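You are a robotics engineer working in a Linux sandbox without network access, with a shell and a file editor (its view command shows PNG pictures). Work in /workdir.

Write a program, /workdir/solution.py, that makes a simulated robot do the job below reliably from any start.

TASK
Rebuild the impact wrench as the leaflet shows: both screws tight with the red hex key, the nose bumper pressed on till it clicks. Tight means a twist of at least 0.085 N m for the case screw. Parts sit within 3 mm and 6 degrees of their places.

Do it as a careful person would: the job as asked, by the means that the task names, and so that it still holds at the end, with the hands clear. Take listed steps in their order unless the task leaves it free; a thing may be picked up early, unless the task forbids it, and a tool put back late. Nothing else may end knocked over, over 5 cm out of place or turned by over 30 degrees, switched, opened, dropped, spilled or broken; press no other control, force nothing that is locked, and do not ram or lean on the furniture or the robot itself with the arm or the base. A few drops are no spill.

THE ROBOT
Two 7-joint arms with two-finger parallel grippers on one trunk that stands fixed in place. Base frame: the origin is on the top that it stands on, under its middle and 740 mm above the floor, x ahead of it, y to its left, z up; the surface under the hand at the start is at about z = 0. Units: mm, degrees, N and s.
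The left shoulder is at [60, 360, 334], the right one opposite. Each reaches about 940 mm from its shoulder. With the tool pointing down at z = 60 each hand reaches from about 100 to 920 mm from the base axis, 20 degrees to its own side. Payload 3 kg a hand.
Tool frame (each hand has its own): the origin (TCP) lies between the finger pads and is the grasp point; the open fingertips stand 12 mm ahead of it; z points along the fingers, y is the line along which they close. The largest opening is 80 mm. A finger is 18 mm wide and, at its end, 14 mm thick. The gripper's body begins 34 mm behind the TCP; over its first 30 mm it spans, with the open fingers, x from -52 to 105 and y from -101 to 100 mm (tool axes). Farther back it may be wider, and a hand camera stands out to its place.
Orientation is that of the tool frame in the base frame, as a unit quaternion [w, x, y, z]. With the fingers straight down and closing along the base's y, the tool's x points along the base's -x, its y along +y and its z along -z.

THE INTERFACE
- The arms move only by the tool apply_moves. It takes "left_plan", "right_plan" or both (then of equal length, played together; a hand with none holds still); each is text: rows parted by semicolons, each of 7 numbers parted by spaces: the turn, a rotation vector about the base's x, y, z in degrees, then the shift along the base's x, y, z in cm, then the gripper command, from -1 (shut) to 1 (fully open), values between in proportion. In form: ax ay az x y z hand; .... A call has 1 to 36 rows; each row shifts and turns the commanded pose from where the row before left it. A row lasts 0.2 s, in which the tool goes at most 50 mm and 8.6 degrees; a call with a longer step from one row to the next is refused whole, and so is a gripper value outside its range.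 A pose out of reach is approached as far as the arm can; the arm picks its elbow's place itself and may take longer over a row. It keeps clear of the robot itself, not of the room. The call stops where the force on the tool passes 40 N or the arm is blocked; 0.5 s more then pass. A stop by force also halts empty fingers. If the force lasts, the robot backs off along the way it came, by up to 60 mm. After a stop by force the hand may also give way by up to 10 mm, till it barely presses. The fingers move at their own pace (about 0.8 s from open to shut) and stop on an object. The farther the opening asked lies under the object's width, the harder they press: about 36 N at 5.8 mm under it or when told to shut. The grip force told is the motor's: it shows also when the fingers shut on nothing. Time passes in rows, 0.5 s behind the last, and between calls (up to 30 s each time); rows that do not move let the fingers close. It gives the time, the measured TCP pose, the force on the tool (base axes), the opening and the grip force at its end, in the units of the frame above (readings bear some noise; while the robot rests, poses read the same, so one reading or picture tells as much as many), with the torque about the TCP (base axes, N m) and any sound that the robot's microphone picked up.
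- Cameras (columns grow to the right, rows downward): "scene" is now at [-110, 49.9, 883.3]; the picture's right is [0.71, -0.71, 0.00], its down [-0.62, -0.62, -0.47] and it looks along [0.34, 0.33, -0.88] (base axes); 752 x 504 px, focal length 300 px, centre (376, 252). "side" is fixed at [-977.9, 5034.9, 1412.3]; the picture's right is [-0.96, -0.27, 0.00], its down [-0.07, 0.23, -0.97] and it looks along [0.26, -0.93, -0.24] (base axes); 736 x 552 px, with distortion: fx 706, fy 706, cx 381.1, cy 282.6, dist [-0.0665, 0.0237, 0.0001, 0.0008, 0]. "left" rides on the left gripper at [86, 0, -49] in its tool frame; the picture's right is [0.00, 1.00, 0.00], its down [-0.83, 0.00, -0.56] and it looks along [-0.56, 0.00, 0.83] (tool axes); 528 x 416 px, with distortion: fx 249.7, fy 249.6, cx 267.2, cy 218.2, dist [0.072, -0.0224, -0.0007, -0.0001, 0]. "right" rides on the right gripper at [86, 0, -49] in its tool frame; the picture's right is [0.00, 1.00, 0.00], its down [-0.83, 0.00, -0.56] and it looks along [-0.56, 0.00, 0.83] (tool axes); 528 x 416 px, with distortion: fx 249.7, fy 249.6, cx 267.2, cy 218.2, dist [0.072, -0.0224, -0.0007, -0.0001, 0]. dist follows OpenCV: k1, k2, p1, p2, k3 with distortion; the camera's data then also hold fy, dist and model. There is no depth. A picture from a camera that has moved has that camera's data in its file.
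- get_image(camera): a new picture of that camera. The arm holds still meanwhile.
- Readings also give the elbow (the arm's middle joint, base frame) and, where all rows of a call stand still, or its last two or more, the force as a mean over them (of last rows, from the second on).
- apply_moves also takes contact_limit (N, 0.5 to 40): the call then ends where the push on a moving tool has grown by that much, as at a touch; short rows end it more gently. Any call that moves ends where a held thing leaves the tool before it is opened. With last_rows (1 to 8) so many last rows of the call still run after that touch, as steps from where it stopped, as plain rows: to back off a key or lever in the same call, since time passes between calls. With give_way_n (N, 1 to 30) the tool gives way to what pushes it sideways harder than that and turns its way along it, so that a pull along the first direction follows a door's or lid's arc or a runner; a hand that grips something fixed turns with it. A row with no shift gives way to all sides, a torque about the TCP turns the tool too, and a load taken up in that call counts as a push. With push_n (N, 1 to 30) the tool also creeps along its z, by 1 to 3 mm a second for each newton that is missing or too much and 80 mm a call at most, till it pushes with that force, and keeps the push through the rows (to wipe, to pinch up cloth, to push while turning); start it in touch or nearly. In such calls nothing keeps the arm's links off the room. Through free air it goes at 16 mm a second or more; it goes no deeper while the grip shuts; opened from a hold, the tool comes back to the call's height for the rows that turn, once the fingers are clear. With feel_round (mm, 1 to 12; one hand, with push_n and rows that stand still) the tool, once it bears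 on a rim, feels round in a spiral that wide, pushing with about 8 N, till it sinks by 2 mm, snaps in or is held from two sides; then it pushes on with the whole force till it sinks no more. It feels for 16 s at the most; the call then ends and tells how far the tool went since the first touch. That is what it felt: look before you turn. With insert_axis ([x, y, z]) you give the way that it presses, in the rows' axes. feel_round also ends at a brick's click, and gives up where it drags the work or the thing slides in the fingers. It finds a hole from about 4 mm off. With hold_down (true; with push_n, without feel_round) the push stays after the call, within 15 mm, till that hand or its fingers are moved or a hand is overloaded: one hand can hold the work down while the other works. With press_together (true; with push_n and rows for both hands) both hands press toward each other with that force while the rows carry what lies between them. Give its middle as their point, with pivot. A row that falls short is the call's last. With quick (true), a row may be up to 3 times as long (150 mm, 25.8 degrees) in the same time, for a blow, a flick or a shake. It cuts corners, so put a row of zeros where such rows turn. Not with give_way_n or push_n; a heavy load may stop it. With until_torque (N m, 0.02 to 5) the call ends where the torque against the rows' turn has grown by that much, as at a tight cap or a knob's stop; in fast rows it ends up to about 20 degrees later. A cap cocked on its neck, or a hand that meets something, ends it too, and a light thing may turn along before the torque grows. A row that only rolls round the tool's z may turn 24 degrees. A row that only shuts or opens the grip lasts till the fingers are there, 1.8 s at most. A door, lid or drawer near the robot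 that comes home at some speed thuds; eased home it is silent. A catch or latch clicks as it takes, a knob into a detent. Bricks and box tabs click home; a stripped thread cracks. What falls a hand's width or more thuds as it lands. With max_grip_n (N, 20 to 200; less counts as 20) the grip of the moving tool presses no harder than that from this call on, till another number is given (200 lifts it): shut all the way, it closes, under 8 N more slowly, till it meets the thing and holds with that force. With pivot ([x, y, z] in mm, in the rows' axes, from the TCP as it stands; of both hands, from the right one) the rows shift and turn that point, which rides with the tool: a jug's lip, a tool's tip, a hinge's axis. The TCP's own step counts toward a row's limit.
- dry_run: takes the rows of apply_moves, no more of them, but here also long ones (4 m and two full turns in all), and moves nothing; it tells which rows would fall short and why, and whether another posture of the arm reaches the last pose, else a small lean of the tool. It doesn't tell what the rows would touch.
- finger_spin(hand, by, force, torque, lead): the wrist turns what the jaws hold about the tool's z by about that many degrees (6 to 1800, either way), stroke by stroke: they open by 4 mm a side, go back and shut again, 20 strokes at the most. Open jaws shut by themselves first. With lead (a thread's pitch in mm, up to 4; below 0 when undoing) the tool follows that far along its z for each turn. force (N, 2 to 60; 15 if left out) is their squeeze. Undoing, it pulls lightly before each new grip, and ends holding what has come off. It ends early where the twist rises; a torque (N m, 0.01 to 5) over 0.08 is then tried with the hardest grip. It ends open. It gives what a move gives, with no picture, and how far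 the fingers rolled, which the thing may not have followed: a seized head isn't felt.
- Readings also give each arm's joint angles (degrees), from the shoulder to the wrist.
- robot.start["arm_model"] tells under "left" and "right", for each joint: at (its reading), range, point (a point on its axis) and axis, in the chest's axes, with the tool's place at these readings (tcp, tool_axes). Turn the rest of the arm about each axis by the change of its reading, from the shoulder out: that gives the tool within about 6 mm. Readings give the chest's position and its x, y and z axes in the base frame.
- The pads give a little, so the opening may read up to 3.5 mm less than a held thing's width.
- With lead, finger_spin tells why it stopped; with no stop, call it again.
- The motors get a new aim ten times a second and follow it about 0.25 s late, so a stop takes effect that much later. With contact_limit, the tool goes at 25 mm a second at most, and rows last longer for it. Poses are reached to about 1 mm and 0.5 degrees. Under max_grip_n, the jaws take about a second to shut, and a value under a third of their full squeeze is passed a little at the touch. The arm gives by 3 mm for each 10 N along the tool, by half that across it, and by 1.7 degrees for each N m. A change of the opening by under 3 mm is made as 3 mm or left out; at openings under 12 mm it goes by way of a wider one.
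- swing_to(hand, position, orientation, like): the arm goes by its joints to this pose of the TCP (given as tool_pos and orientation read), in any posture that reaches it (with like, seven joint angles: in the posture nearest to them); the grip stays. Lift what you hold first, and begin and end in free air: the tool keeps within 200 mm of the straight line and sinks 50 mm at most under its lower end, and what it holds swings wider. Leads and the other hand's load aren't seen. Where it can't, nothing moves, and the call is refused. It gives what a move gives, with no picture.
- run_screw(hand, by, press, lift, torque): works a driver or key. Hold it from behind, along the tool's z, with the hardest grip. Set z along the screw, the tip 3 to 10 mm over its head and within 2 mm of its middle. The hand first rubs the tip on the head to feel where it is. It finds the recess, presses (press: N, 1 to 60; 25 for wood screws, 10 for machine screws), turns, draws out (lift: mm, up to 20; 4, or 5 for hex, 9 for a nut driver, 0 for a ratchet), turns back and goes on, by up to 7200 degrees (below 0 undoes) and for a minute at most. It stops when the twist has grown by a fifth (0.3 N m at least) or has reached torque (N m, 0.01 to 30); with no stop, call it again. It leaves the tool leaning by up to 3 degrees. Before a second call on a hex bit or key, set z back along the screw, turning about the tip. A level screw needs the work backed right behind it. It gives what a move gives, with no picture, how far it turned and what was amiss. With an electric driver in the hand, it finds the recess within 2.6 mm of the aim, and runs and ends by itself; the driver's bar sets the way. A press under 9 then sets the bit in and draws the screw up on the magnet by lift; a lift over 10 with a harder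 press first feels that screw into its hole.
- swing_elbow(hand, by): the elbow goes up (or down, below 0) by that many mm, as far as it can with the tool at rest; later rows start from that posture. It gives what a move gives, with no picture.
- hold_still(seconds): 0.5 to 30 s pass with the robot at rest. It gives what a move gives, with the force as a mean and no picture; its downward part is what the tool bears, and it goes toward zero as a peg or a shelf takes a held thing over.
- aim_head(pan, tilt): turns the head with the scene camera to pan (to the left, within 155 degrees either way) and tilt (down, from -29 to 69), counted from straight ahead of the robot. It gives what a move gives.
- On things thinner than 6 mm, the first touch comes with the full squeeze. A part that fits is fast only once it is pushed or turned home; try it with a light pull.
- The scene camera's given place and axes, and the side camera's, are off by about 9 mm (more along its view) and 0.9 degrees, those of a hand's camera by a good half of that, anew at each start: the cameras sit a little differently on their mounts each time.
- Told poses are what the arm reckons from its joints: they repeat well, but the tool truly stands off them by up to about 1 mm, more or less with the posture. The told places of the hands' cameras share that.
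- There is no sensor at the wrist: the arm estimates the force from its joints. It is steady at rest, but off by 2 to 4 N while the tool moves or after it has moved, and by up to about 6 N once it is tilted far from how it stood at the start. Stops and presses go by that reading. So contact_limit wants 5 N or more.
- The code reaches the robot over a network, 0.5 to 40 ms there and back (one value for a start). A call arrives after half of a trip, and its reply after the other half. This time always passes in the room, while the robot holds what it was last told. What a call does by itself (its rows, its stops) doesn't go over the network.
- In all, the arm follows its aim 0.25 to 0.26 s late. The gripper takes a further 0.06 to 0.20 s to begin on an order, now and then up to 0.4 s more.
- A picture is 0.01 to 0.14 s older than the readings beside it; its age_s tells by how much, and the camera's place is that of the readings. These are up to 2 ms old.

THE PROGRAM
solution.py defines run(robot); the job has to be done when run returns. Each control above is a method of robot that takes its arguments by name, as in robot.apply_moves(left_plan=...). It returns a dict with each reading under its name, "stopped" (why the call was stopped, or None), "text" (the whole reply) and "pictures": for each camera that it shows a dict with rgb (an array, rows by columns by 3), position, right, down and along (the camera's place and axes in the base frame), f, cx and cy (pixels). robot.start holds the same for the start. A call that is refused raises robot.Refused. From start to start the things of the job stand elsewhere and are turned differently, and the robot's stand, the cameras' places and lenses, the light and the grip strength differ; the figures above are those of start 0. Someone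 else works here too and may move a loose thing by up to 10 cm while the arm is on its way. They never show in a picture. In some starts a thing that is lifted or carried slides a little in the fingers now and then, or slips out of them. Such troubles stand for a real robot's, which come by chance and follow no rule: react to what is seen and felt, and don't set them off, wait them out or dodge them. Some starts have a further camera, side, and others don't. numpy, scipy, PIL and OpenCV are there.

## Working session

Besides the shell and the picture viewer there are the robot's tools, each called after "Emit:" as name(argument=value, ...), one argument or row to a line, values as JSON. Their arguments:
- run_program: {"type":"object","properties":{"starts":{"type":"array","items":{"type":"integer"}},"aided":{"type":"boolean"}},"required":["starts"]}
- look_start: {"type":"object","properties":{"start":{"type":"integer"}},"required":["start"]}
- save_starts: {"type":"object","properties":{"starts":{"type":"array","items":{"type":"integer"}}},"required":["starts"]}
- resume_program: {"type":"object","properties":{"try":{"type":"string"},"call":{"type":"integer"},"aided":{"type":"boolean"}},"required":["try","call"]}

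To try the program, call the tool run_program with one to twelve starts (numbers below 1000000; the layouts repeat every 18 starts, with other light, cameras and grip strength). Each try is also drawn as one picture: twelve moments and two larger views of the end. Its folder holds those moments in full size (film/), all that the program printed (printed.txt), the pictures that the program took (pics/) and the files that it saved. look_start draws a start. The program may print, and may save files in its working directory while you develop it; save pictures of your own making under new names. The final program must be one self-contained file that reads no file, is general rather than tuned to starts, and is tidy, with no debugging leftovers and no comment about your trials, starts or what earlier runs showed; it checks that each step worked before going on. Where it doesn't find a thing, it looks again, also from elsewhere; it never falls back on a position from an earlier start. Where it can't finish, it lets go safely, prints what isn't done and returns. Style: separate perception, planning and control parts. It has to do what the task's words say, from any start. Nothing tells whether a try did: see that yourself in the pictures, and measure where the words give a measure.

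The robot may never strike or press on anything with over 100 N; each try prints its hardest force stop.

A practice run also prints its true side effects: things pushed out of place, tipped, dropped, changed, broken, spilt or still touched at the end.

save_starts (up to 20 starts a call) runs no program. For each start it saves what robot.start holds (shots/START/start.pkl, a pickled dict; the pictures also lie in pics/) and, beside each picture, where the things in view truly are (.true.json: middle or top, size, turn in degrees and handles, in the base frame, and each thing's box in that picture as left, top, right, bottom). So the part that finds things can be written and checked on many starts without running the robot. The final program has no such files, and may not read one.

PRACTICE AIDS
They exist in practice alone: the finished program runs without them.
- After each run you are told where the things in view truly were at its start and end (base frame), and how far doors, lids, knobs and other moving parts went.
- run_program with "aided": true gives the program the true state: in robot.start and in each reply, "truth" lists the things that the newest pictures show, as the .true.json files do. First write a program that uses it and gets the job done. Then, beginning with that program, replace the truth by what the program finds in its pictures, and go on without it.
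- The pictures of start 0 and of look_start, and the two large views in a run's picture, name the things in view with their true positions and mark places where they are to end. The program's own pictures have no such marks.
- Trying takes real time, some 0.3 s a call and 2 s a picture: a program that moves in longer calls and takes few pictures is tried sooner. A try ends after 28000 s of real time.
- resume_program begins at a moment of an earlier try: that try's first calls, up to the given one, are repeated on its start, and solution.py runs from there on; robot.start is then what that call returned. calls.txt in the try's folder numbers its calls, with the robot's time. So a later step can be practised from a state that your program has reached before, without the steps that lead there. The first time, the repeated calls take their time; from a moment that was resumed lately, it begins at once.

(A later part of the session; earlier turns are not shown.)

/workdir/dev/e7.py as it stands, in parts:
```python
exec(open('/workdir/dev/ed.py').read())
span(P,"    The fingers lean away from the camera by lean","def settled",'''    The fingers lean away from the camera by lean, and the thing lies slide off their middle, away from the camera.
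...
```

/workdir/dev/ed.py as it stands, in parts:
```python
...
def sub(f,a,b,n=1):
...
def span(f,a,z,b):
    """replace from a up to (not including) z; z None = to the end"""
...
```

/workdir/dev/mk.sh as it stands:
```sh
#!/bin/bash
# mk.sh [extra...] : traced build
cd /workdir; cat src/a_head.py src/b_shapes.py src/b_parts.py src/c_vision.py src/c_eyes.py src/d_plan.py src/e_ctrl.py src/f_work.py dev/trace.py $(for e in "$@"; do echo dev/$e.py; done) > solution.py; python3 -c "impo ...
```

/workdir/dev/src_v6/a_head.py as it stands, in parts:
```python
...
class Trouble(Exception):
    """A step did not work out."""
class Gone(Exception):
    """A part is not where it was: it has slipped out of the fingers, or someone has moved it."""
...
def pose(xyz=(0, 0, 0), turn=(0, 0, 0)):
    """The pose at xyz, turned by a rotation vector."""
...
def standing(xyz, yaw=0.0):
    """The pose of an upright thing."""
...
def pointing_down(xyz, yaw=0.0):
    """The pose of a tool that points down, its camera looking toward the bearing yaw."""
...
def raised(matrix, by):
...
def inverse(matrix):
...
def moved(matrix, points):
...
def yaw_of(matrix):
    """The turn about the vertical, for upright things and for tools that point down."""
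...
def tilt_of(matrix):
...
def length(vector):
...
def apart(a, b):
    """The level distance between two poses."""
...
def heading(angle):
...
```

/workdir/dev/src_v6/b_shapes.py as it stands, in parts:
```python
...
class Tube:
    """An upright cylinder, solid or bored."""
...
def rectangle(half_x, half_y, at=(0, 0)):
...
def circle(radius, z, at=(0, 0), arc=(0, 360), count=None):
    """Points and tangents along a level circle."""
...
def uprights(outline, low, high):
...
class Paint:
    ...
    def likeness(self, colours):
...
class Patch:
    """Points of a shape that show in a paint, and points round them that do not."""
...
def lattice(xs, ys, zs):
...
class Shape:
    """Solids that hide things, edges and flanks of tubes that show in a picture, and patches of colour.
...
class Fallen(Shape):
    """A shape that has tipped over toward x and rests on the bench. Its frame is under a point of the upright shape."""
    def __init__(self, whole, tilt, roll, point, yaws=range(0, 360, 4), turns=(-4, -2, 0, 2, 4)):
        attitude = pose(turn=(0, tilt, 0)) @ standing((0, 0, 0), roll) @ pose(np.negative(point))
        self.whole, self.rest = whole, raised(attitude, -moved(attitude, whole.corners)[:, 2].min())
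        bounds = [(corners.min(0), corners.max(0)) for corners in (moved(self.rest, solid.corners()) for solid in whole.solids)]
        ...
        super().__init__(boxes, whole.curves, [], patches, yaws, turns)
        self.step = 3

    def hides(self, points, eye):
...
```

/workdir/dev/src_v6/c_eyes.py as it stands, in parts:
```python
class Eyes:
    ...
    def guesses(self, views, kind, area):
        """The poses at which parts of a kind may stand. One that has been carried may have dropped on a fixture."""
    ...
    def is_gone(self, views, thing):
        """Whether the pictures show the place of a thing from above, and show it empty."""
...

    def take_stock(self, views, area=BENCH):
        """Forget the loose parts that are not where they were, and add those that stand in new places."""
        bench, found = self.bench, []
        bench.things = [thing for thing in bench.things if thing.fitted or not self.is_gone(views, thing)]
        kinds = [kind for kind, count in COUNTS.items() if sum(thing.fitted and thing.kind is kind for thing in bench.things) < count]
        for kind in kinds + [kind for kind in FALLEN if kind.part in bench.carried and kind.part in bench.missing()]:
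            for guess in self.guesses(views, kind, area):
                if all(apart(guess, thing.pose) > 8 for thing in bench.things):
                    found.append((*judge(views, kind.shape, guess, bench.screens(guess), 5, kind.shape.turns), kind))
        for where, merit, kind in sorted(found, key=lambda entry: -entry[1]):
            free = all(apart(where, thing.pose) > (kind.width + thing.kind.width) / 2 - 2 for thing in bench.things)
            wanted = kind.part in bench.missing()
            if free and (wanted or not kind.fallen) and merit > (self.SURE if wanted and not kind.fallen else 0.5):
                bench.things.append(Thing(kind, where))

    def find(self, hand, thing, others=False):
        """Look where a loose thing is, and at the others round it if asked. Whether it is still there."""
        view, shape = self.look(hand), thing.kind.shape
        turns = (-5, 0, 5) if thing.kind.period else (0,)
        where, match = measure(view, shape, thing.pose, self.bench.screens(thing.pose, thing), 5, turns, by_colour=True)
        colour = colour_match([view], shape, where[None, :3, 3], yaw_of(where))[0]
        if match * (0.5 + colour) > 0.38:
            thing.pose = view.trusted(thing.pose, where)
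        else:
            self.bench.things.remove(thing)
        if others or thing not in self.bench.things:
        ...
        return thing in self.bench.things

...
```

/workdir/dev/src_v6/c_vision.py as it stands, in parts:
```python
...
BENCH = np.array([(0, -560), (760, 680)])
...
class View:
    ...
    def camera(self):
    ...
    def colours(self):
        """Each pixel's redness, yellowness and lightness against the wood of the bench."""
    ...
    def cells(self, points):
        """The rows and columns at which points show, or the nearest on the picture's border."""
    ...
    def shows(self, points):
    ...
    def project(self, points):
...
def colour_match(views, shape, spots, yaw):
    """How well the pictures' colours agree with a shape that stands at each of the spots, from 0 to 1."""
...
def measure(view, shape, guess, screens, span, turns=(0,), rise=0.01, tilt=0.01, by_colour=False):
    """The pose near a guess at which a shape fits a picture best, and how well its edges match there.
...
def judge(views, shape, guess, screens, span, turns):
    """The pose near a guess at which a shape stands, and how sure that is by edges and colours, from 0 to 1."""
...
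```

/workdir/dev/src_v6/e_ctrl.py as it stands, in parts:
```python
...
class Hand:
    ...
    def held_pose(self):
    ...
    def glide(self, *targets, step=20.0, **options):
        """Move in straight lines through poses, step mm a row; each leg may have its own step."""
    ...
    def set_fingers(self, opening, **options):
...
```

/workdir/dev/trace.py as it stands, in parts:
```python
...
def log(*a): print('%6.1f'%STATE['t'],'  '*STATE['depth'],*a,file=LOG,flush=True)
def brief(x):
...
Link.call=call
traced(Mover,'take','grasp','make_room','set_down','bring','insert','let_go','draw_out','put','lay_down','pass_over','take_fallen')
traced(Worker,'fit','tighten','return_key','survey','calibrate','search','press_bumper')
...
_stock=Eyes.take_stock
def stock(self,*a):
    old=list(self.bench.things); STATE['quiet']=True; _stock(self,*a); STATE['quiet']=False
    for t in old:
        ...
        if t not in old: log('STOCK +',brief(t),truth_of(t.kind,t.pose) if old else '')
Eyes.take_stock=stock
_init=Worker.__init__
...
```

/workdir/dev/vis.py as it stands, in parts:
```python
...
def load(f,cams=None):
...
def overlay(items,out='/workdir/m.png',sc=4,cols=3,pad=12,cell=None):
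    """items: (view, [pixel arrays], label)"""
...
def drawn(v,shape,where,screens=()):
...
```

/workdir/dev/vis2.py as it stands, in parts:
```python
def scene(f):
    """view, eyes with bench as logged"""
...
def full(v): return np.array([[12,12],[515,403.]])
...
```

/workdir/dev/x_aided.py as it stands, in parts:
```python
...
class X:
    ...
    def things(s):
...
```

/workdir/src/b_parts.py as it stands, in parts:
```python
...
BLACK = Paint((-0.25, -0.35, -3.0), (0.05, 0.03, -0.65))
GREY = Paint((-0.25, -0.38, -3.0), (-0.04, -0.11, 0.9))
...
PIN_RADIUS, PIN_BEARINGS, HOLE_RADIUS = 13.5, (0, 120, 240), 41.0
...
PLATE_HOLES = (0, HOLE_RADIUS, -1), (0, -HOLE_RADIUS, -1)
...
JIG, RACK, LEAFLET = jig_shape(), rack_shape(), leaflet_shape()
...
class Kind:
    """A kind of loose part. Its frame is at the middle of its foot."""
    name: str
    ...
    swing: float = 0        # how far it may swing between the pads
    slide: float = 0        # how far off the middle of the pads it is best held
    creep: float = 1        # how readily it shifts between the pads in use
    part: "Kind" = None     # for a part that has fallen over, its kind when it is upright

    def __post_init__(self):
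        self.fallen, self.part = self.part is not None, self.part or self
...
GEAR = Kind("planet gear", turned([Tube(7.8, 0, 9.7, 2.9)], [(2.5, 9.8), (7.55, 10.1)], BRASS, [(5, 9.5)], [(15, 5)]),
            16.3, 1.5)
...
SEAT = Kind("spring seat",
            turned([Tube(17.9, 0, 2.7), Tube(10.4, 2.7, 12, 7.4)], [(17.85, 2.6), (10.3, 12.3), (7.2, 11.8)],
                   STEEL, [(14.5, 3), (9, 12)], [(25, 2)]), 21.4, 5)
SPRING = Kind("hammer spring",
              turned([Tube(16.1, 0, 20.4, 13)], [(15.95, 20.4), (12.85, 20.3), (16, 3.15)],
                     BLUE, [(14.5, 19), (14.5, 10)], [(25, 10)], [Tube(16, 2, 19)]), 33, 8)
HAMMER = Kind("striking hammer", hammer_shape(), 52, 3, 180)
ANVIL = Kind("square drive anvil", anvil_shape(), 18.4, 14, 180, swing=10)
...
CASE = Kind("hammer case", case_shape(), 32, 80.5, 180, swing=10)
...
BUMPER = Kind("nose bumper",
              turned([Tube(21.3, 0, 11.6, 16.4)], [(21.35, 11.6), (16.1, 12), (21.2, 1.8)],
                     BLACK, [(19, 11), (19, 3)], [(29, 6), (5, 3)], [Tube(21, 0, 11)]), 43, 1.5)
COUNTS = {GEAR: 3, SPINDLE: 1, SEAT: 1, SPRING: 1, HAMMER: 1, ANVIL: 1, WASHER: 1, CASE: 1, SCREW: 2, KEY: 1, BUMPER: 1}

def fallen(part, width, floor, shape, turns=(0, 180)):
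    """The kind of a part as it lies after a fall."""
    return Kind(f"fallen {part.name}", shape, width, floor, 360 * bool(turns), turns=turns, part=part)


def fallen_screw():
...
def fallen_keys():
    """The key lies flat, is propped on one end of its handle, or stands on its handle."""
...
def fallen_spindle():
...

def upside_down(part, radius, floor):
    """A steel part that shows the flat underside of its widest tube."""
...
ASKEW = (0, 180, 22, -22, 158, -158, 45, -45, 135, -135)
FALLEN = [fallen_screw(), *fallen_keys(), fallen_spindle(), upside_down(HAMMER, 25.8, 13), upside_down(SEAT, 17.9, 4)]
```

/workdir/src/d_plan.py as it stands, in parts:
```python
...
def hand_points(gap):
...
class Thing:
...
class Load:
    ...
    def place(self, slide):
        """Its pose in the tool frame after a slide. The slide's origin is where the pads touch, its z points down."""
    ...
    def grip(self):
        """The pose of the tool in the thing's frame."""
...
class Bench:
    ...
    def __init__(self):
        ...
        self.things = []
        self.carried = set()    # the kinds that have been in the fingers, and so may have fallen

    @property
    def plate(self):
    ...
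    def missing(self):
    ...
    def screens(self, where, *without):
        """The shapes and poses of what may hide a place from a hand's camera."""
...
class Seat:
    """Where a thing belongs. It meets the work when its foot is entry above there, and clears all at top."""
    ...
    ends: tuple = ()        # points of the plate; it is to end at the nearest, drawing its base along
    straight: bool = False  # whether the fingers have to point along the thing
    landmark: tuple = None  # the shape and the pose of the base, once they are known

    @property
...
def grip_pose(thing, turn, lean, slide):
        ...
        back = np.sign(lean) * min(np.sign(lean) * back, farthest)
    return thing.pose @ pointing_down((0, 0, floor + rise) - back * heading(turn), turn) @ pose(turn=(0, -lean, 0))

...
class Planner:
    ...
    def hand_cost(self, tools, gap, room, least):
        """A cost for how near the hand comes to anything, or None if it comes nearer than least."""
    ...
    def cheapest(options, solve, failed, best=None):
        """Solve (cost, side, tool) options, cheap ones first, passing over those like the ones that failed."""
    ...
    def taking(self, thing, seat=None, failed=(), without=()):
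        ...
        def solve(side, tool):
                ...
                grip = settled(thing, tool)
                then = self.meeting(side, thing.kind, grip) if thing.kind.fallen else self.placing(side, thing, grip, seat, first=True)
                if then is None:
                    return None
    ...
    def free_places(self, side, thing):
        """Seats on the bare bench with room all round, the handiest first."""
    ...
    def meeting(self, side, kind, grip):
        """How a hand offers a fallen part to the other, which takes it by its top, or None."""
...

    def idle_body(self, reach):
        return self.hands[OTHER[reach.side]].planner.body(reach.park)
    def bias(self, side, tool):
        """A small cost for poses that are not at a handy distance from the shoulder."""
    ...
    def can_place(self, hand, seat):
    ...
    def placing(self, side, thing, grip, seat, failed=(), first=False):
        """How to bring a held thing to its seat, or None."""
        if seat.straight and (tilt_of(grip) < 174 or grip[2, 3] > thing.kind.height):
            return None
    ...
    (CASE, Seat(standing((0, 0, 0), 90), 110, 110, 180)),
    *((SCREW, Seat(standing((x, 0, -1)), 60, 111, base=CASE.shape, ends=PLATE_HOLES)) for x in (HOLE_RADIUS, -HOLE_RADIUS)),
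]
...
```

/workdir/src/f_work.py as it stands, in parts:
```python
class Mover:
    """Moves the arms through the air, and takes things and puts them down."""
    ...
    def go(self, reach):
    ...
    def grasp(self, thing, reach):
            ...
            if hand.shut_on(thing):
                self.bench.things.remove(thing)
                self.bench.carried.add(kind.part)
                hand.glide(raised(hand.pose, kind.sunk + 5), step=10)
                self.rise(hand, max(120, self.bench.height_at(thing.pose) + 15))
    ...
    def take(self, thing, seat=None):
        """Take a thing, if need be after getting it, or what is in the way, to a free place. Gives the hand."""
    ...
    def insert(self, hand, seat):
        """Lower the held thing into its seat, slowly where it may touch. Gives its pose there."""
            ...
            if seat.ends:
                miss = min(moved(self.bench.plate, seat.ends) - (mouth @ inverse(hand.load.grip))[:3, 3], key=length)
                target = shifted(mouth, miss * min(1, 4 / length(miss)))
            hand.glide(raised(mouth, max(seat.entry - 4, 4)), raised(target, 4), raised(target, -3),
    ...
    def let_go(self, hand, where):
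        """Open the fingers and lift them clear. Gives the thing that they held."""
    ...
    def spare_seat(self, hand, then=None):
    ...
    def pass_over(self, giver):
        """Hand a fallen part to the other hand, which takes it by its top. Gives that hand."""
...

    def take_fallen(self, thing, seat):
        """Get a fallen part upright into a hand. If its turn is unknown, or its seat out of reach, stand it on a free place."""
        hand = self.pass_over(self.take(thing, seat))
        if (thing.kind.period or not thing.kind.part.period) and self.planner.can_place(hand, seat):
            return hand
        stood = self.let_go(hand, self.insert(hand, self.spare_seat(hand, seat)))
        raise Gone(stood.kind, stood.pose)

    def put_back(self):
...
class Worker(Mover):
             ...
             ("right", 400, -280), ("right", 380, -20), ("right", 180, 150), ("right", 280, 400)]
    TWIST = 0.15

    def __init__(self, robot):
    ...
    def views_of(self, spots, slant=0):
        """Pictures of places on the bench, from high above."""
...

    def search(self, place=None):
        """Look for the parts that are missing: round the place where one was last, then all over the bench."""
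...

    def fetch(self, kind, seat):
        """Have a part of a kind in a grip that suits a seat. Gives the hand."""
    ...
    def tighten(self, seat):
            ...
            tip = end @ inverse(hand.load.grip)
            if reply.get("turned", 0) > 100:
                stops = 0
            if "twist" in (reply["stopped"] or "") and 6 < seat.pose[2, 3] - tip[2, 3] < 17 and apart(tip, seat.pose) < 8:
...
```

```bash
cd /workdir && cp -r src dev/src_v7 && cat dev/ed.py && cat > /tmp/e1.py <<'EOF'
exec(open('/workdir/dev/ed.py').read())
sub(B,'''    part: "Kind" = None     # for a part that has fallen over, its kind when it is upright
''','''    part: "Kind" = None     # for a part that has fallen over, its kind when it is upright
    handy: bool = False     # whether one hand is enough to stand it up again
''')
sub(B,'''def fallen(part, width, floor, shape, turns=(0, 180)):
    """The kind of a part as it lies after a fall."""
    return Kind(f"fallen {part.name}", shape, width, floor, 360 * bool(turns), turns=turns, part=part)
''','''def fallen(part, width, floor, shape, turns=(0, 180), handy=False):
    """The kind of a part as it lies after a fall."""
    return Kind(f"fallen {part.name}", shape, width, floor, 360 * bool(turns), turns=turns, part=part, handy=handy)
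''')
sub(B,'''def upside_down(''','''def fallen_anvil():
    patch = Patch(BLACK, np.r_[lattice([0], [0], [20, 10, 30, 42]), lattice([0], [-20, -13, 13, 20], [4])],
                  np.r_[lattice([0], [-18, 18], [20, 30, 42]), lattice([0], [0], [-9, 57])])
    edges = ANVIL.shape.curves + uprights(rectangle(5.5, 23.6), 0, 7.3)
    whole = Shape(ANVIL.shape.solids, edges, ANVIL.shape.flanks, [patch])
    return fallen(ANVIL, ANVIL.width, 1, Fallen(whole, 93.6, 0, (0, 0, 24), turns=range(-8, 9, 4)), handy=True)


def fallen_case(roll):
    """The case can roll till one of its ears meets the bench."""
    patch = Patch(GREY, np.r_[lattice([0], [0], [45, 15, 30, 65, 85]), lattice([-30, 30], [0], [10, 50])],
                  np.r_[lattice([-42, 42], [0], [85]), lattice([-62, 62], [0], [30]), lattice([0], [0], [-25, 115])])
    flanks = [*CASE.shape.flanks, Tube(16, 78, 90)]
    whole = Shape(CASE.shape.solids, CASE.shape.curves, flanks, [patch])
    return fallen(CASE, CASE.width, 19, Fallen(whole, 90, 90 + roll, (0, 0, 89.5), turns=range(-12, 13, 4)), handy=True)


def on_its_rim(part, height, bore):
    """A round part that stands like a wheel."""
    radius = part.width / 2
    tube = Tube(radius - 0.2, 0, height, bore)
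    patch = Patch(part.shape.patches[0].paint, lattice([0, -0.6 * radius], [0, -0.6 * radius, 0.6 * radius], [height / 2]),
                  np.r_[lattice([0], [-radius - 7, radius + 7], [height / 2]), lattice([0], [0], [-radius, height + radius])])
    whole = Shape([tube], [circle(rim, z) for rim in (tube.radius, bore) for z in (0, height)], [tube], [patch])
    shape = Fallen(whole, 90, 0, (0, 0, height / 2), range(0, 180, 15), range(-90, 90, 10))
    return fallen(part, part.width, max(1, radius - 9), shape, handy=True)


def upside_down(''')
sub(B,'''FALLEN = [fallen_screw(), *fallen_keys(), fallen_spindle(), upside_down(HAMMER, 25.8, 13), upside_down(SEAT, 17.9, 4)]
''','''FALLEN = [fallen_screw(), *fallen_keys(), fallen_spindle(), fallen_anvil(), *map(fallen_case, (-33, 0, 33)),
          on_its_rim(GEAR, 10, 2.6), on_its_rim(SPRING, 20.4, 13), on_its_rim(HAMMER, 20, 7.4), on_its_rim(BUMPER, 11.8, 16.2),
          upside_down(HAMMER, 25.8, 13), upside_down(SEAT, 17.9, 4)]
''')
sub(P,'''                then = self.meeting(side, thing.kind, grip) if thing.kind.fallen else self.placing(side, thing, grip, seat, first=True)
''','''                if thing.kind.fallen:
                    then = (self.righting if thing.kind.handy else self.meeting)(side, thing.kind, grip)
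                else:
                    then = self.placing(side, thing, grip, seat, first=True)
''')
sub(P,'''    def idle_body(self''','''    def righting(self, side, kind, grip):
        """How a hand stands a fallen part on a free place, so near to upright that it settles there, or None."""
        held, room = inverse(kind.shape.rest) @ grip, self.bench.room()
        for tilt in range(0, 21, 4) if held[2, 2] < 0.1 else ():
            attitude = pose(turn=(0, tilt, 0))
            foot = moved(attitude, kind.part.shape.corners)[:, 2].min()
            lowest = min(foot, moved(attitude @ held, hand_points(kind.opening))[:, 2].min())
            if foot - lowest < 4:
                tools = [seat.pose @ standing((0, 0, 1.5 - lowest), yaw) @ attitude @ held
                         for seat in self.free_places(side, None)[::2] for yaw in range(0, 360, 45)]
                options = [(tilt, side, tool) for tool in tools if self.hand_cost([tool], kind.opening, room, 12) is not None]
                return self.cheapest(options, lambda _, tool: self.reach(side, tool, [raised(tool, 120)], room), ())
        return None

    def idle_body(self''')
sub(P,'''    straight: bool = False  # whether the fingers have to point along the thing
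''','''    straight: bool = False  # whether the fingers have to point along the thing
    cramped: str = ""       # the side of an arm that has no room to work there
''')
sub(P,'''        if seat.straight and (tilt_of(grip) < 174 or grip[2, 3] > thing.kind.height):''','''        if side == seat.cramped or seat.straight and (tilt_of(grip) < 174 or grip[2, 3] > thing.kind.height):''')
sub(P,'''Seat(standing((x, 0, -1)), 60, 111, base=CASE.shape, ends=PLATE_HOLES)) for x in (HOLE_RADIUS, -HOLE_RADIUS)),''','''Seat(standing((x, 0, 5.5)), 54, 105, base=CASE.shape, drop=6.5, ends=PLATE_HOLES))
      for x in (HOLE_RADIUS, -HOLE_RADIUS)),''')
sub(P,'''        self.carried = set()    # the kinds that have been in the fingers, and so may have fallen
''','''        self.carried = set()    # the kinds that have been in the fingers, and so may have fallen
        self.vanished = []      # the things that a closer look did not show
''')
sub(C,'''                miss = min(moved(self.bench.plate, seat.ends) - (mouth @ inverse(hand.load.grip))[:3, 3], key=length)
''','''                foot = (mouth @ inverse(hand.load.grip))[:3, 3]
                miss = min(moved(self.bench.plate, seat.ends) - foot, key=length) * (1, 1, 0)
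''') if 'miss = min(moved(self.bench.plate' in open(C).read() else sub(W,'''                miss = min(moved(self.bench.plate, seat.ends) - (mouth @ inverse(hand.load.grip))[:3, 3], key=length)
''','''                foot = (mouth @ inverse(hand.load.grip))[:3, 3]
                miss = min(moved(self.bench.plate, seat.ends) - foot, key=length) * (1, 1, 0)
''')
sub(W,'''    def take_fallen(self, thing, seat):
        """Get a fallen part upright into a hand. If its turn is unknown, or its seat out of reach, stand it on a free place."""
        hand = self.pass_over(self.take(thing, seat))
        if (thing.kind.period or not thing.kind.part.period) and self.planner.can_place(hand, seat):
            return hand
        stood = self.let_go(hand, self.insert(hand, self.spare_seat(hand, seat)))
        raise Gone(stood.kind, stood.pose)
''','''    def stand_up(self, hand):
        """Turn a fallen part upright with the hand that holds it, and lower it to a free place. Gives that place."""
        reach = self.planner.righting(hand.side, hand.load.kind, hand.load.grip)
        if reach is None:
            raise Trouble(f"the {hand.load.kind.name} cannot be stood up")
        self.go(reach)
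        hand.glide(raised(reach.tool, 25))
        hand.glide(reach.tool, step=2.5, contact_limit=8)
        return standing((*hand.held_pose[:2, 3], 0))

    def take_fallen(self, thing, seat):
        """Get a fallen part upright into a hand. Where that grip won't do for its seat, stand it on a free place."""
        hand = self.take(thing, seat)
        if thing.kind.handy:
            where = self.stand_up(hand)
        else:
            hand = self.pass_over(hand)
            if (thing.kind.period or not thing.kind.part.period) and self.planner.can_place(hand, seat):
                return hand
            where = self.insert(hand, self.spare_seat(hand, seat))
        raise Gone(self.let_go(hand, where).kind, where)
''')
sub(W,'''            if reply.get("turned", 0) > 100:
''','''            if "no room" in (reply["stopped"] or ""):
                seat = replace(seat, cramped=hand.side)
            if reply.get("turned", 0) > 100:
''')
sub(Y,'''            wanted = kind.part in bench.missing()
            if free and (wanted or not kind.fallen) and merit > (self.SURE if wanted and not kind.fallen else 0.5):
''','''            wanted = kind.part in bench.missing()
            doubtful = not wanted or any(thing.kind is kind and apart(where, thing.pose) < 15 for thing in bench.vanished)
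            if free and (wanted or not kind.fallen) and merit > (0.5 if doubtful else self.SURE + 0.07 * kind.fallen):
''')
sub(Y,'''            self.bench.things.remove(thing)
        if others''','''            self.bench.things.remove(thing)
            self.bench.vanished.append(thing)
        if others''')
EOF
python3 /tmp/e1.py && bash dev/mk.sh && cat dev/pre.py | cut -c1-220
```

```text
V='/workdir/src/c_vision.py'; Y='/workdir/src/c_eyes.py'; W='/workdir/src/f_work.py'; C='/workdir/src/e_ctrl.py'; P='/workdir/src/d_plan.py'; B='/workdir/src/b_parts.py'; S='/workdir/src/b_shapes.py'; A='/workdir/src/a_head.py'; T='/workdir/dev/trace.py'
def sub(f,a,b,n=1):
    s=open(f).read(); assert s.count(a)>=1,(f,a); open(f,'w').write(s.replace(a,b) if n==0 else s.replace(a,b,n))
def span(f,a,z,b):
    """replace from a up to (not including) z; z None = to the end"""
    s=open(f).read(); i=s.index(a); j=len(s) if z is None else s.index(z,i+1); open(f,'w').write(s[:i]+b+s[j:])
for f in ('src/a_head.py','src/b_shapes.py','src/b_parts.py','src/c_vision.py','src/c_eyes.py','src/d_plan.py','dev/vis.py'): exec(open('/workdir/'+f).read())
KINDS={k.name:k for k in COUNTS}
def tpose(t): return standing((*t['centre'][:2],t['foot_top_z'][0]),t['yaw'] if KINDS[t['name']].period else 0)
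def truths(V):
    T={}
    for v in V:
        for t in v.d.get('truth',[]):
            if not any(length(np.subtract(t['centre'],o['centre']))<5 for o in T.setdefault(t['name'],[])): T[t['name']].append(t)
    return T
exec(open('/workdir/dev/vis2.py').read())
KINDS.update({k.name:k for k in FALLEN[::-1]})
```

```bash
cd /workdir && cat dev/vis.py dev/vis2.py | cut -c1-260 | head -60; ls runs/040_start88/*.pkl | sed 's/.*\///' | awk -F_ '$1>388 && $1<470' | tr '\n' ' '; echo; ls runs/040_start75/*.pkl | sed 's/.*\///' | awk -F_ '$1>290' | tr '\n' ' '; echo; grep -n "left the tool\|Gone" runs/037_start65/log.txt | head -3 | cut -c1-120;  ls runs/037_start65/*.pkl | sed 's/.*\///' | tail -40 | tr '\n' ' '
```

```text
import pickle,glob,json,time,os,sys
def load(f,cams=None):
    f=sorted(glob.glob(f))[0]; d=pickle.load(open(f,'rb')); h=d['cam']
    v=View(d['pic'],cams[h] if cams else Camera(),d.get(h+'_finger_gap',79.9)); v.name=os.path.basename(f)[:-4]; v.d=d; return v
def overlay(items,out='/workdir/m.png',sc=4,cols=3,pad=12,cell=None):
    """items: (view, [pixel arrays], label)"""
    ims=[]
    for v,pxs,label in items:
        P=np.concatenate(pxs) if len(pxs) and sum(map(len,pxs)) else np.array([[0,0],v.size-1.])
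        lo=np.clip(P.min(0)-pad,0,v.size-20).astype(int); hi=np.clip(P.max(0)+pad,lo+20,v.size).astype(int)
        k=sc if cell is None else cell/max(hi-lo)
        im=v.rgb[lo[1]:hi[1],lo[0]:hi[0],::-1]; im=(255*(im/255)**0.75).astype(np.uint8)
        im=cv2.resize(im,None,fx=k,fy=k,interpolation=cv2.INTER_CUBIC)
        for j,px in enumerate(pxs):
            for p in (px-lo+0.5)*k-0.5: cv2.circle(im,tuple(int(c) for c in np.round(p*8)),8,[(0,0,255),(0,255,0),(255,255,0),(255,0,255)][j%4],-1,cv2.LINE_AA,3)
        if v.size[0]==528: im=np.ascontiguousarray(im[::-1,::-1])
        cv2.putText(im,label,(3,14),0,.45,(0,255,255)); ims.append(im)
    H=max(i.shape[0] for i in ims);W=max(i.shape[1] for i in ims); cols=min(cols,len(ims))
    M=np.zeros((H*((len(ims)+cols-1)//cols),W*cols,3),np.uint8)
    for k,i in enumerate(ims): M[(k//cols)*H:(k//cols)*H+i.shape[0],(k%cols)*W:(k%cols)*W+i.shape[1]]=i
    cv2.imwrite(out,M)
def drawn(v,shape,where,screens=()):
    pts,px,n=Sighting(v,shape,lambda x:inverse(v.camera)@where,v.screens[:1]+list(screens)).edges([]); o,w=nearest_edges(v,px,n,1.5); g=(w>.4)&(abs(o)<.8); return [px[~g],px[g]]
np.set_printoptions(precision=2,suppress=True,linewidth=170)
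RUNS=sorted(glob.glob('/workdir/runs/021_*'))+['/workdir/runs/022_start28']+sorted(glob.glob('/workdir/runs/024_*'))
def scene(f):
    """view, eyes with bench as logged"""
    E=Eyes(None,Bench()); v=load(f,E.cameras); d=v.d
    for s,(o,w) in d['cams'].items(): E.cameras[s].offset=o; E.cameras[s].wood=w
    E.bench.fixtures={globals()[n]:p for n,p in d['fixtures'].items()}; E.bench.things=[Thing(KINDS[n],p,f) for n,p,f in d['things']]
    class H: side=d['cam']; load=None; gap=v.gap; pose=v.tool
    if H.side in d['held']: n,g,p=d['held'][H.side]; H.load=Load(Thing(KINDS[n],p),inverse(g))
    E.look=lambda h:v
    return v,E,H
def full(v): return np.array([[12,12],[515,403.]])
ST0=pickle.load(open(sorted(glob.glob('/workdir/shots/*/start.pkl'))[0],'rb'))
class FH:
    def __init__(s,side,q): s.side=side; s.kinematics=Kinematics(ST0['arm_model'][side],ST0['chest position']); s.planner=ArmPlanner(s.kinematics); s.joints=np.array(q,float)
def planner_at(f):
    v,E,H=scene(f); return Planner({s:FH(s,v.d[s+'_joint angles']) for s in OTHER},E.bench),E.bench,v,H
0396_search.pkl 0402_search.pkl 0404_search.pkl 0406_search.pkl 0408_search.pkl 0416_search.pkl 0418_search.pkl 0420_search.pkl 0422_search.pkl 0427_find_case.pkl 0429_search.pkl 0431_search.pkl 0433_search.pkl 0435_search.pkl 0437_search.pkl 0445_search.pkl 0447_search.pkl 0449_search.pkl 0451_search.pkl 0457_search.pkl 0459_search.pkl 0461_search.pkl 0463_search.pkl 
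0295_search.pkl 0298_find_anvil.pkl 0303_search.pkl 0306_find_anvil.pkl 0311_search.pkl 0313_search.pkl 0315_search.pkl 0317_search.pkl 0319_search.pkl 0328_search.pkl 0330_search.pkl 0332_search.pkl 0334_search.pkl 0340_search.pkl 0342_search.pkl 0344_search.pkl 0346_search.pkl 0353_search.pkl 0355_search.pkl 0357_search.pkl 0359_search.pkl 
139: 163.6        #89 swing l <435.5 76.3 177.7 y158.4 t32.2> F [ 1.3  1.1 -0.8] gap 0.0  dq5 heard: thud | stopped (lef
141: 164.7        !! bring Gone('the planet gear does not stay where it is meant to be')
142: 164.7      !! insert Gone('the planet gear does not stay where it is meant to be')
0004_survey.pkl 0006_survey.pkl 0008_survey.pkl 0010_survey.pkl 0018_survey.pkl 0020_survey.pkl 0022_survey.pkl 0024_survey.pkl 0026_calibrate.pkl 0028_calibrate.pkl 0030_calibrate.pkl 0038_calibrate.pkl 0040_calibrate.pkl 0042_calibrate.pkl 0050_find_gear.pkl 0052_find_gear.pkl 0061_aim_gear.pkl 0063_aim_gear.pkl 0070_seated.pkl 0077_find_gear.pkl 0079_find_gear.pkl 0094_search.pkl 
```

```bash
cd /workdir && cat > dev/side.py <<'EOF'
exec(open('/workdir/dev/pre.py').read())
R='/workdir/runs/'
cases=[(R+'040_start88/',['0396','0402','0404','0406','0408','0416','0418','0420','0422'],CASE,(574,-448)),
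       (R+'040_start75/',['0295'],ANVIL,(384,186)),(R+'040_start75/',['0298'],ANVIL,(384,186)),(R+'040_start75/',['0303'],ANVIL,(384,186)),(R+'040_start75/',['0306'],ANVIL,(384,186)),
       (R+'040_start75/',['0311','0313','0315','0317','0319','0328','0330','0332','0334'],ANVIL,(384,186)),(R+'037_start65/',['0094'],GEAR,(500,13))]
items=[]
for d,fs,part,at in cases:
    v,E,H=scene(d+fs[0]+'*'); views=[load(d+f+'*',E.cameras) for f in fs]; E.bench.carried.add(part)
    E.bench.things=[t for t in E.bench.things if t.kind is not part or t.fitted]
    best=None
    for kind in [part]+[k for k in FALLEN if k.part is part]:
        t=time.time(); out=[]
        for g in E.guesses(views,kind,BENCH):
            if all(apart(g,t_.pose)>8 for t_ in E.bench.things):
                w,m=judge(views,kind.shape,g,E.bench.screens(g),5,kind.shape.turns); out.append((m,w))
                if length(w[:2,3]-at)<70 and kind.fallen and (best is None or m>best[0]): best=(m,w,kind)
        print(fs[0],kind.name[:12],'%.1fs'%(time.time()-t),' '.join('%.2f(%.0f,%.0f,%.0f)'%(m,*w[:2,3],yaw_of(w)) for m,w in sorted(out,key=lambda e:-e[0])[:3]))
    if best:
        m,w,kind=best; top=moved(w,kind.shape.patches[0].inside)
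        v=min(views,key=lambda view: length(view.camera[:3, 3] - top[0]) + 500 * (1 - view.shows(top).mean()))
        items.append((v,drawn(v,kind.shape,w),'%s %.2f'%(v.name[:4],m)))
overlay(items,cols=4,cell=300)
EOF
python3 dev/side.py
```

```text
0396 hammer case 2.1s 0.15(547,-435,-72) 0.14(550,-11,80) 0.08(576,-181,-58)
0396 fallen hamme 54.8s 
0396 fallen hamme 44.9s 
0396 fallen hamme 42.8s 0.23(615,-499,-47)
0295 square drive 0.2s 0.46(384,168,86) 0.33(386,190,-2)
0295 fallen squar 0.3s 0.62(386,186,85)
0298 square drive 0.2s 0.24(384,183,155) 0.12(316,-50,19) 0.10(53,-19,156)
0298 fallen squar 0.4s 0.60(384,186,85) 0.11(371,170,-148) 0.04(324,-87,-72)
0303 square drive 0.2s 0.36(383,184,154) 0.04(115,319,131)
0303 fallen squar 0.5s 0.72(383,186,85)
0306 square drive 0.2s 0.16(135,-313,15) 0.11(389,179,34) 0.09(178,-269,169)
0306 fallen squar 0.6s 0.61(384,186,85) 0.21(268,-207,-28) 0.16(391,166,-51)
0311 square drive 2.3s 0.35(381,168,85) 0.21(516,668,100) 0.18(618,664,90)
0311 fallen squar 10.9s 0.62(385,186,85) 0.25(557,666,-25) 0.14(527,667,-33)
0094 planet gear 0.1s 0.44(503,14,0) 0.09(451,170,0)
0094 fallen plane 0.2s 0.39(503,14,-61) 0.26(449,175,171)
```

View /workdir/m.png

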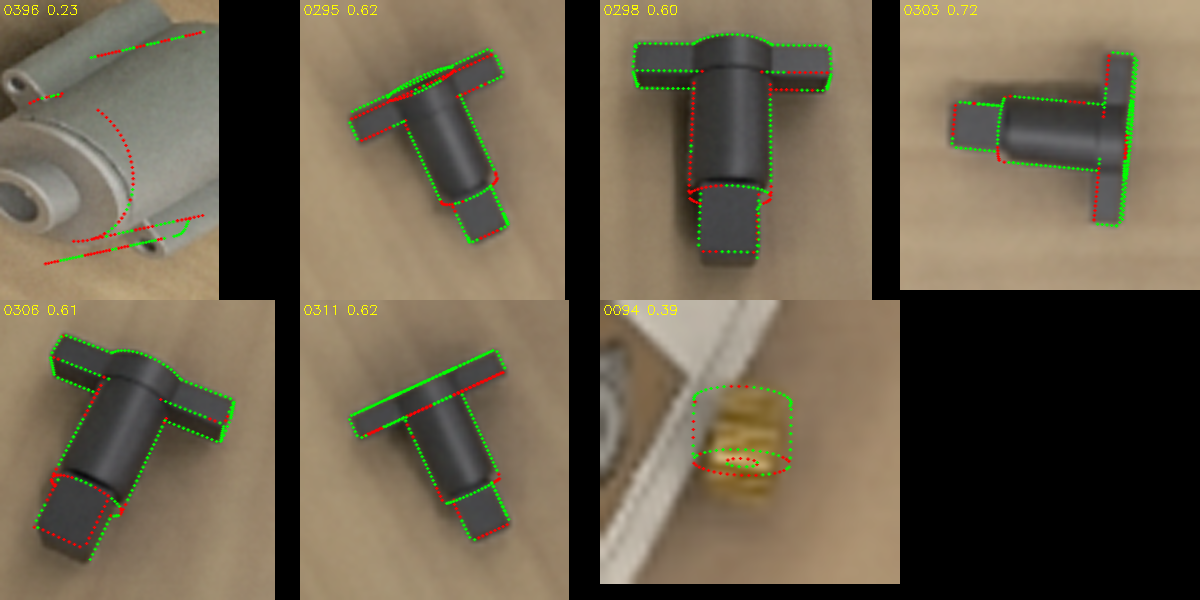

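```bash
cd /workdir && cat > dev/side2.py <<'EOF'
exec(open('/workdir/dev/pre.py').read())
d='/workdir/runs/040_start88/'; fs=['0396','0402','0404','0406','0408','0416','0418','0420','0422']
v,E,H=scene(d+fs[0]+'*'); views=[load(d+f+'*',E.cameras) for f in fs]
c=np.array((574,-448,31.)); print([(v.name[:4],v.project(c).round(),round(length(v.camera[:3,3]-c))) for v in views if v.shows(c[None])[0]])
V=sorted([v for v in views if v.shows(c[None])[0]],key=lambda v:length(v.camera[:3,3]-c)); items=[]
for kind in [k for k in FALLEN if k.part is CASE]:
    res=[]
    for yaw in range(100,260,12):
        g=standing(c*(1,1,0)+44*heading(yaw),yaw); res.append(measure(V[0],kind.shape,g,[],8,(-4,0,4)))
    w,m=max(res,key=lambda r:r[1]); print(w[:2,3],yaw_of(w),m,colour_match(views,kind.shape,w[None,:3,3],yaw_of(w)))
    items.append((V[0],drawn(V[0],kind.shape,w),'%.2f'%m))
p=kind.shape.patches[0]
for v in V[:2]: print(v.colours[v.cells(moved(w,p.inside))].round(2).tolist()); print(v.likeness(GREY,moved(w,p.outside))[0])
items.append((V[0],[full(V[0])],''))
overlay(items,cols=4,cell=300)
EOF
python3 dev/side2.py | sed -E 's/([0-9]\.[0-9]{2})[0-9]+/\1/g'
```

```text
[('0396', array([ 36., 253.]), 423), ('0416', array([225., 404.]), 393)]
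[ 536.34 -426.67] 152.02 0.53 [0.77]
[ 536.38 -426.77] 151.51 0.60 [1.]
[ 536.31 -426.77] 151.97 0.53 [1.]
[[-0.2, -0.23, -0.14], [-0.21, -0.21, -0.17], [-0.21, -0.21, -0.17], [-0.13, -0.22, -0.42], [-0.1, -0.18, -0.43], [-0.16, -0.16, -0.62], [-0.13, -0.17, -0.55], [-0.15, -0.21, -0.18], [-0.14, -0.23, -0.2]]
[0. 0. 0. 0. 0. 0.]
[[-0.21, -0.21, -0.17], [-0.21, -0.21, -0.19], [-0.21, -0.2, -0.18], [-0.11, -0.18, -0.39], [-0.08, -0.15, -0.27], [-0.2, -0.18, -0.62], [-0.12, -0.13, -0.66], [-0.17, -0.22, -0.04], [-0.15, -0.23, -0.05]]
[0. 0. 0. 0. 0. 0.]
```

View /workdir/m.png

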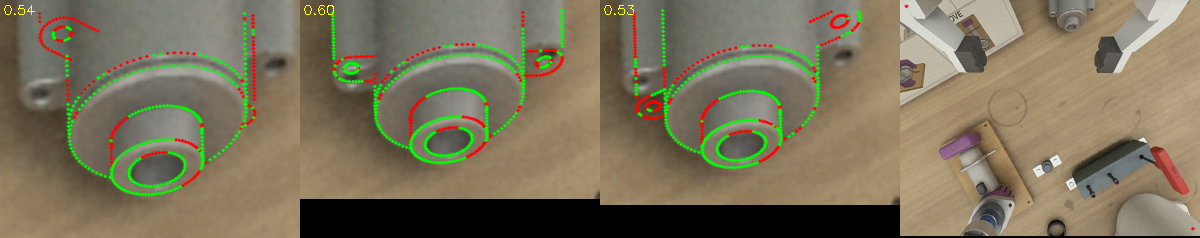

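```bash
cd /workdir && cat dev/x_slip.py | cut -c1-200; cat > /tmp/e2.py <<'EOF'
exec(open('/workdir/dev/ed.py').read())
span(B,'def fallen_case(roll):','def upside_down(','''def fallen_case():
    """The case can roll till one of its ears meets the bench, so only its round edges count."""
    patch = Patch(GREY, np.r_[lattice([0], [0], [45, 5, 88]), lattice([0], [-26, 26], [6, 70])],
                  np.r_[lattice([0], [-32, 32], [92]), lattice([-20], [-20, 20], [-25]), lattice([0], [0], [112])])
    patch = Patch(GREY, *(points[:, [1, 0, 2]] for points in (patch.inside, patch.outside)))
    whole = Shape(CASE.shape.solids, CASE.shape.curves[:6], [Tube(31, 2, 72), Tube(16, 78, 90)], [patch])
    shape = Fallen(whole, 90, 90, (0, 0, 45), range(0, 360, 15), [turn + flip for turn in range(-18, 19, 6) for flip in (0, 180)])
    return replace(fallen(CASE, CASE.width, 19, shape, handy=True), hold=44.5)


def on_its_rim(part, height, bore):
    """A round part that stands like a wheel."""
    radius = part.width / 2
    tube = Tube(radius - 0.2, 0, height, bore)
    inside = np.r_[lattice([-0.8 * radius], [0], [height / 2]), lattice([0], [-0.8 * radius, 0.8 * radius], [height / 2]),
                   lattice([-0.6 * radius], [-0.6 * radius, 0.6 * radius], [0.3 * height, 0.7 * height])]
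    outside = np.r_[lattice([0], [-radius - 5, radius + 5], [height / 2]),
                    lattice([0], [0], [-0.6 * radius, height + 0.6 * radius])]
    whole = Shape([tube], [circle(rim, z) for rim in (tube.radius, bore) for z in (0, height)], [tube],
                  [Patch(part.shape.patches[0].paint, inside, outside)])
    shape = Fallen(whole, 90, 0, (0, 0, height / 2), range(0, 180, 15), range(-30, 31, 6))
    return fallen(part, part.width, max(1, radius - 9), shape, handy=True)


''')
sub(B,'''    patch = Patch(GREY, np.r_[lattice([0], [0], [45, 5, 88]), lattice([0], [-26, 26], [6, 70])],
                  np.r_[lattice([0], [-32, 32], [92]), lattice([-20], [-20, 20], [-25]), lattice([0], [0], [112])])
    patch = Patch(GREY, *(points[:, [1, 0, 2]] for points in (patch.inside, patch.outside)))
''','''    patch = Patch(GREY, np.r_[lattice([0], [0], [45, 5, 88]), lattice([-26, 26], [0], [6, 70])],
                  np.r_[lattice([-32, 32], [0], [92]), lattice([-20, 20], [0], [-22]), lattice([0], [0], [112])])
''')
sub(B,'*map(fallen_case, (-33, 0, 33)),','fallen_case(),')
sub(B,'''    slide: float = 0        # how far off''','''    hold: float = 0         # how far along its x it is gripped
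    slide: float = 0        # how far off''')
sub(P,"pointing_down((0, 0, floor + rise) - back","pointing_down((thing.kind.hold, 0, floor + rise) - back")
sub(S,"        self.step = 3\n","        self.step = np.clip(max(box.high for box in boxes) / 10, 3, 7)\n")
sub(Y,"bench.screens(guess), 5, kind.shape.turns), kind))","bench.screens(guess), 5 + 3 * kind.fallen, kind.shape.turns), kind))")
EOF
python3 /tmp/e2.py && python3 dev/side.py
```

```text
# development: open the fingers on the way to the seat, once for each listed kind
_todo=[SPINDLE,HAMMER,SCREW,KEY,KEY]
_bring=Mover.bring
def bring(self,hand,seat):
    k=hand.load.kind
    if k in _todo and hand.load.thing.pose is not None and seat.base is not RACK:
        _todo.remove(k); rng=np.random.default_rng(STATE['n'])
        for s in self.planner.free_places(hand.side,hand.load.thing):
            reach=self.planner.hovering([hand.side],raised(s.pose,k.floor+12+120))
            if reach: break
        self.go(reach); d=heading(rng.uniform(0,360))
        hand.glide(hand.pose@pose(turn=(0,rng.uniform(25,45),0))); hand.glide(shifted(hand.pose,-50*d)); hand.load=None
        rows='; '.join('0 0 0 %.2f %.2f 0 %.2f'%(2.5*d[0],2.5*d[1],np.clip((k.width+6)/40-1,-1,1)) for _ in range(5))
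        self.link.call('apply_moves',**{hand.side+'_plan':rows}); hand.opening=k.width+6
        raise Gone(k,hand.pose)
    return _bring(self,hand,seat)
Mover.bring=bring
0396 hammer case 1.9s 0.15(547,-435,-72) 0.14(550,-11,80) 0.08(576,-181,-58)
0396 fallen hamme 2.5s 0.38(588,-448,74)
0295 square drive 0.2s 0.46(384,168,86) 0.33(386,190,-2)
0295 fallen squar 0.3s 0.62(386,186,85)
0298 square drive 0.2s 0.24(384,183,155) 0.12(316,-50,19) 0.10(53,-19,156)
0298 fallen squar 0.4s 0.60(384,186,85) 0.11(371,170,-148) 0.04(324,-87,-72)
0303 square drive 0.2s 0.36(383,184,154) 0.04(115,319,131)
0303 fallen squar 0.4s 0.72(383,186,85)
0306 square drive 0.2s 0.16(135,-313,15) 0.11(389,179,34) 0.09(178,-269,169)
0306 fallen squar 0.6s 0.61(384,186,85) 0.21(268,-207,-28) 0.16(391,166,-51)
0311 square drive 2.2s 0.35(381,168,85) 0.21(516,668,100) 0.18(618,664,90)
0311 fallen squar 10.8s 0.62(385,186,85) 0.25(557,666,-25) 0.14(527,667,-33)
0094 planet gear 0.1s 0.44(503,14,0) 0.09(451,170,0)
0094 fallen plane 0.2s 0.52(501,17,29) 0.17(448,170,175) 0.05(455,149,28)
```

View /workdir/m.png

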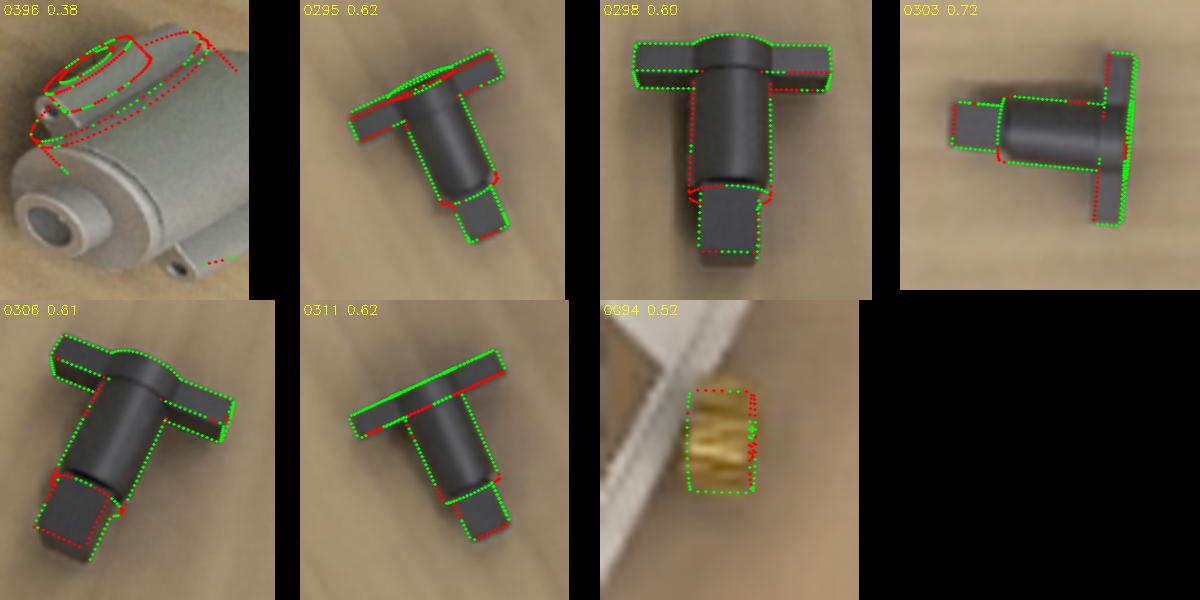

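```bash
cd /workdir && cat > /tmp/e3.py <<'EOF'
exec(open('/workdir/dev/ed.py').read())
sub(B,"range(0, 360, 15), [turn + flip for turn in range(-18, 19, 6) for flip in (0, 180)])","range(0, 360, 15), range(0, 360, 6))")
span(Y,"    def take_stock(","    def find(self",'''    def take_stock(self, views, area=BENCH):
        """Forget the loose parts that are not where they were, and add those that stand in new places.

        Gives the poses at which a part that is still missing may be, the likeliest first.
        """
        bench, found, leads = self.bench, [], []
        bench.things = [thing for thing in bench.things if thing.fitted or not self.is_gone(views, thing)]
        kinds = [kind for kind, count in COUNTS.items() if sum(thing.fitted and thing.kind is kind for thing in bench.things) < count]
        for kind in kinds + [kind for kind in FALLEN if kind.part in bench.carried and kind.part in bench.missing()]:
            for guess in self.guesses(views, kind, area):
                if all(apart(guess, thing.pose) > 8 for thing in bench.things):
                    span = 8 if kind.fallen else 5
                    found.append((*judge(views, kind.shape, guess, bench.screens(guess), span, kind.shape.turns), kind))
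        for where, merit, kind in sorted(found, key=lambda entry: -entry[1]):
            if any(apart(where, thing.pose) < (kind.width + thing.kind.width) / 2 - 2 for thing in bench.things):
                continue
            wanted = kind.part in bench.missing()
            doubtful = kind.fallen or any(thing.kind is kind and apart(where, thing.pose) < 15 for thing in bench.vanished)
            if merit > (0.45 if doubtful else self.SURE) if wanted else merit > 0.5 and not kind.fallen:
                bench.things.append(Thing(kind, where))
            elif merit > 0.2 and all(apart(where, lead) > 50 for _, lead in leads):
                leads.append((kind.part, where))
        return [where for kind, where in leads if kind in bench.missing()]

''')
span(W,"    def search(self","    def fetch(",'''    def look_round(self, place, slant=0):
        """Take stock of the bench round a place."""
        x, y = place[:2, 3]
        sides = sorted(self.hands, key=lambda side: self.planner.bias(side, place))
        views = self.views_of([(sides[0], x, y)], slant) or self.views_of([(sides[1], x, y)], slant)
        return self.eyes.take_stock(views) if views else []

    def search(self, place=None):
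        """Look for the parts that are missing: round the place where one was last, then all over the bench."""
        rounds = [partial(self.look_round, place)] if place is not None else []
        rounds += [lambda spots=spots, slant=slant: self.eyes.take_stock(self.views_of(spots, slant))
                   for spots, slant in ((self.SPOTS, 0), (self.OUTSKIRTS, 10), (self.SPOTS, 20))]
        for look in rounds:
            for lead in look()[:2] if self.bench.missing() else []:
                if self.bench.missing():
                    self.look_round(lead, 10)

''')
sub(W,'''    TWIST = 0.15
''','''    OUTSKIRTS = [("left", 300, 620), ("left", 600, 480), ("left", 100, 100), ("right", 600, -450), ("right", 330, -560)]
    TWIST = 0.15
''')
sub(T,"STATE['quiet']=True; _stock(self,*a); STATE['quiet']=False","STATE['quiet']=True; r=_stock(self,*a); STATE['quiet']=False")
sub(T,"Eyes.take_stock=stock","    if r: log('LEADS',brief(r))\n    return r\nEyes.take_stock=stock")
sub(T,"'pass_over','take_fallen')","'pass_over','take_fallen','stand_up')")
EOF
python3 /tmp/e3.py && python3 dev/side.py | head -2
cat > dev/x_tip.py <<'EOF'

# development: lay each listed kind on its side once, before it is fitted
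_todo=[GEAR,SPRING,HAMMER,ANVIL,CASE,BUMPER]
_bring=Mover.bring
def bring(self,hand,seat):
    k=hand.load.kind
    if k in _todo and hand.load.thing.pose is not None and seat.base is not RACK:
        _todo.remove(k); room=self.bench.room(); g=hand.load.grip; tools=[]
        for s in self.planner.free_places(hand.side,hand.load.thing)[:3]:
            for yaw in range(0,360,45):
                t=pointing_down((*s.pose[:2,3],0),yaw)@pose(turn=(0,80,0))
                low=min(moved(t,hand_points(k.opening))[:,2].min(),moved(t@inverse(g),k.shape.corners)[:,2].min())
                tools.append((0,hand.side,raised(t,3-low)))
        reach=self.planner.cheapest([o for o in tools if self.planner.hand_cost([o[2]],k.opening,room,12) is not None],lambda s,t:self.planner.reach(s,t,[raised(t,100)],room),())
        if reach:
            self.go(reach); hand.glide(reach.tool); hand.load=None; hand.set_fingers(k.opening); hand.glide(raised(hand.pose,110)); log('TIPPED',k.name)
            raise Gone(k,hand.pose)
    return _bring(self,hand,seat)
Mover.bring=bring
EOF
bash dev/mk.sh x_tip
```

```text
0396 hammer case 2.2s 0.15(547,-435,-72) 0.14(550,-11,80) 0.08(576,-181,-58)
0396 fallen hamme 3.1s 0.71(589,-448,-23)
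```

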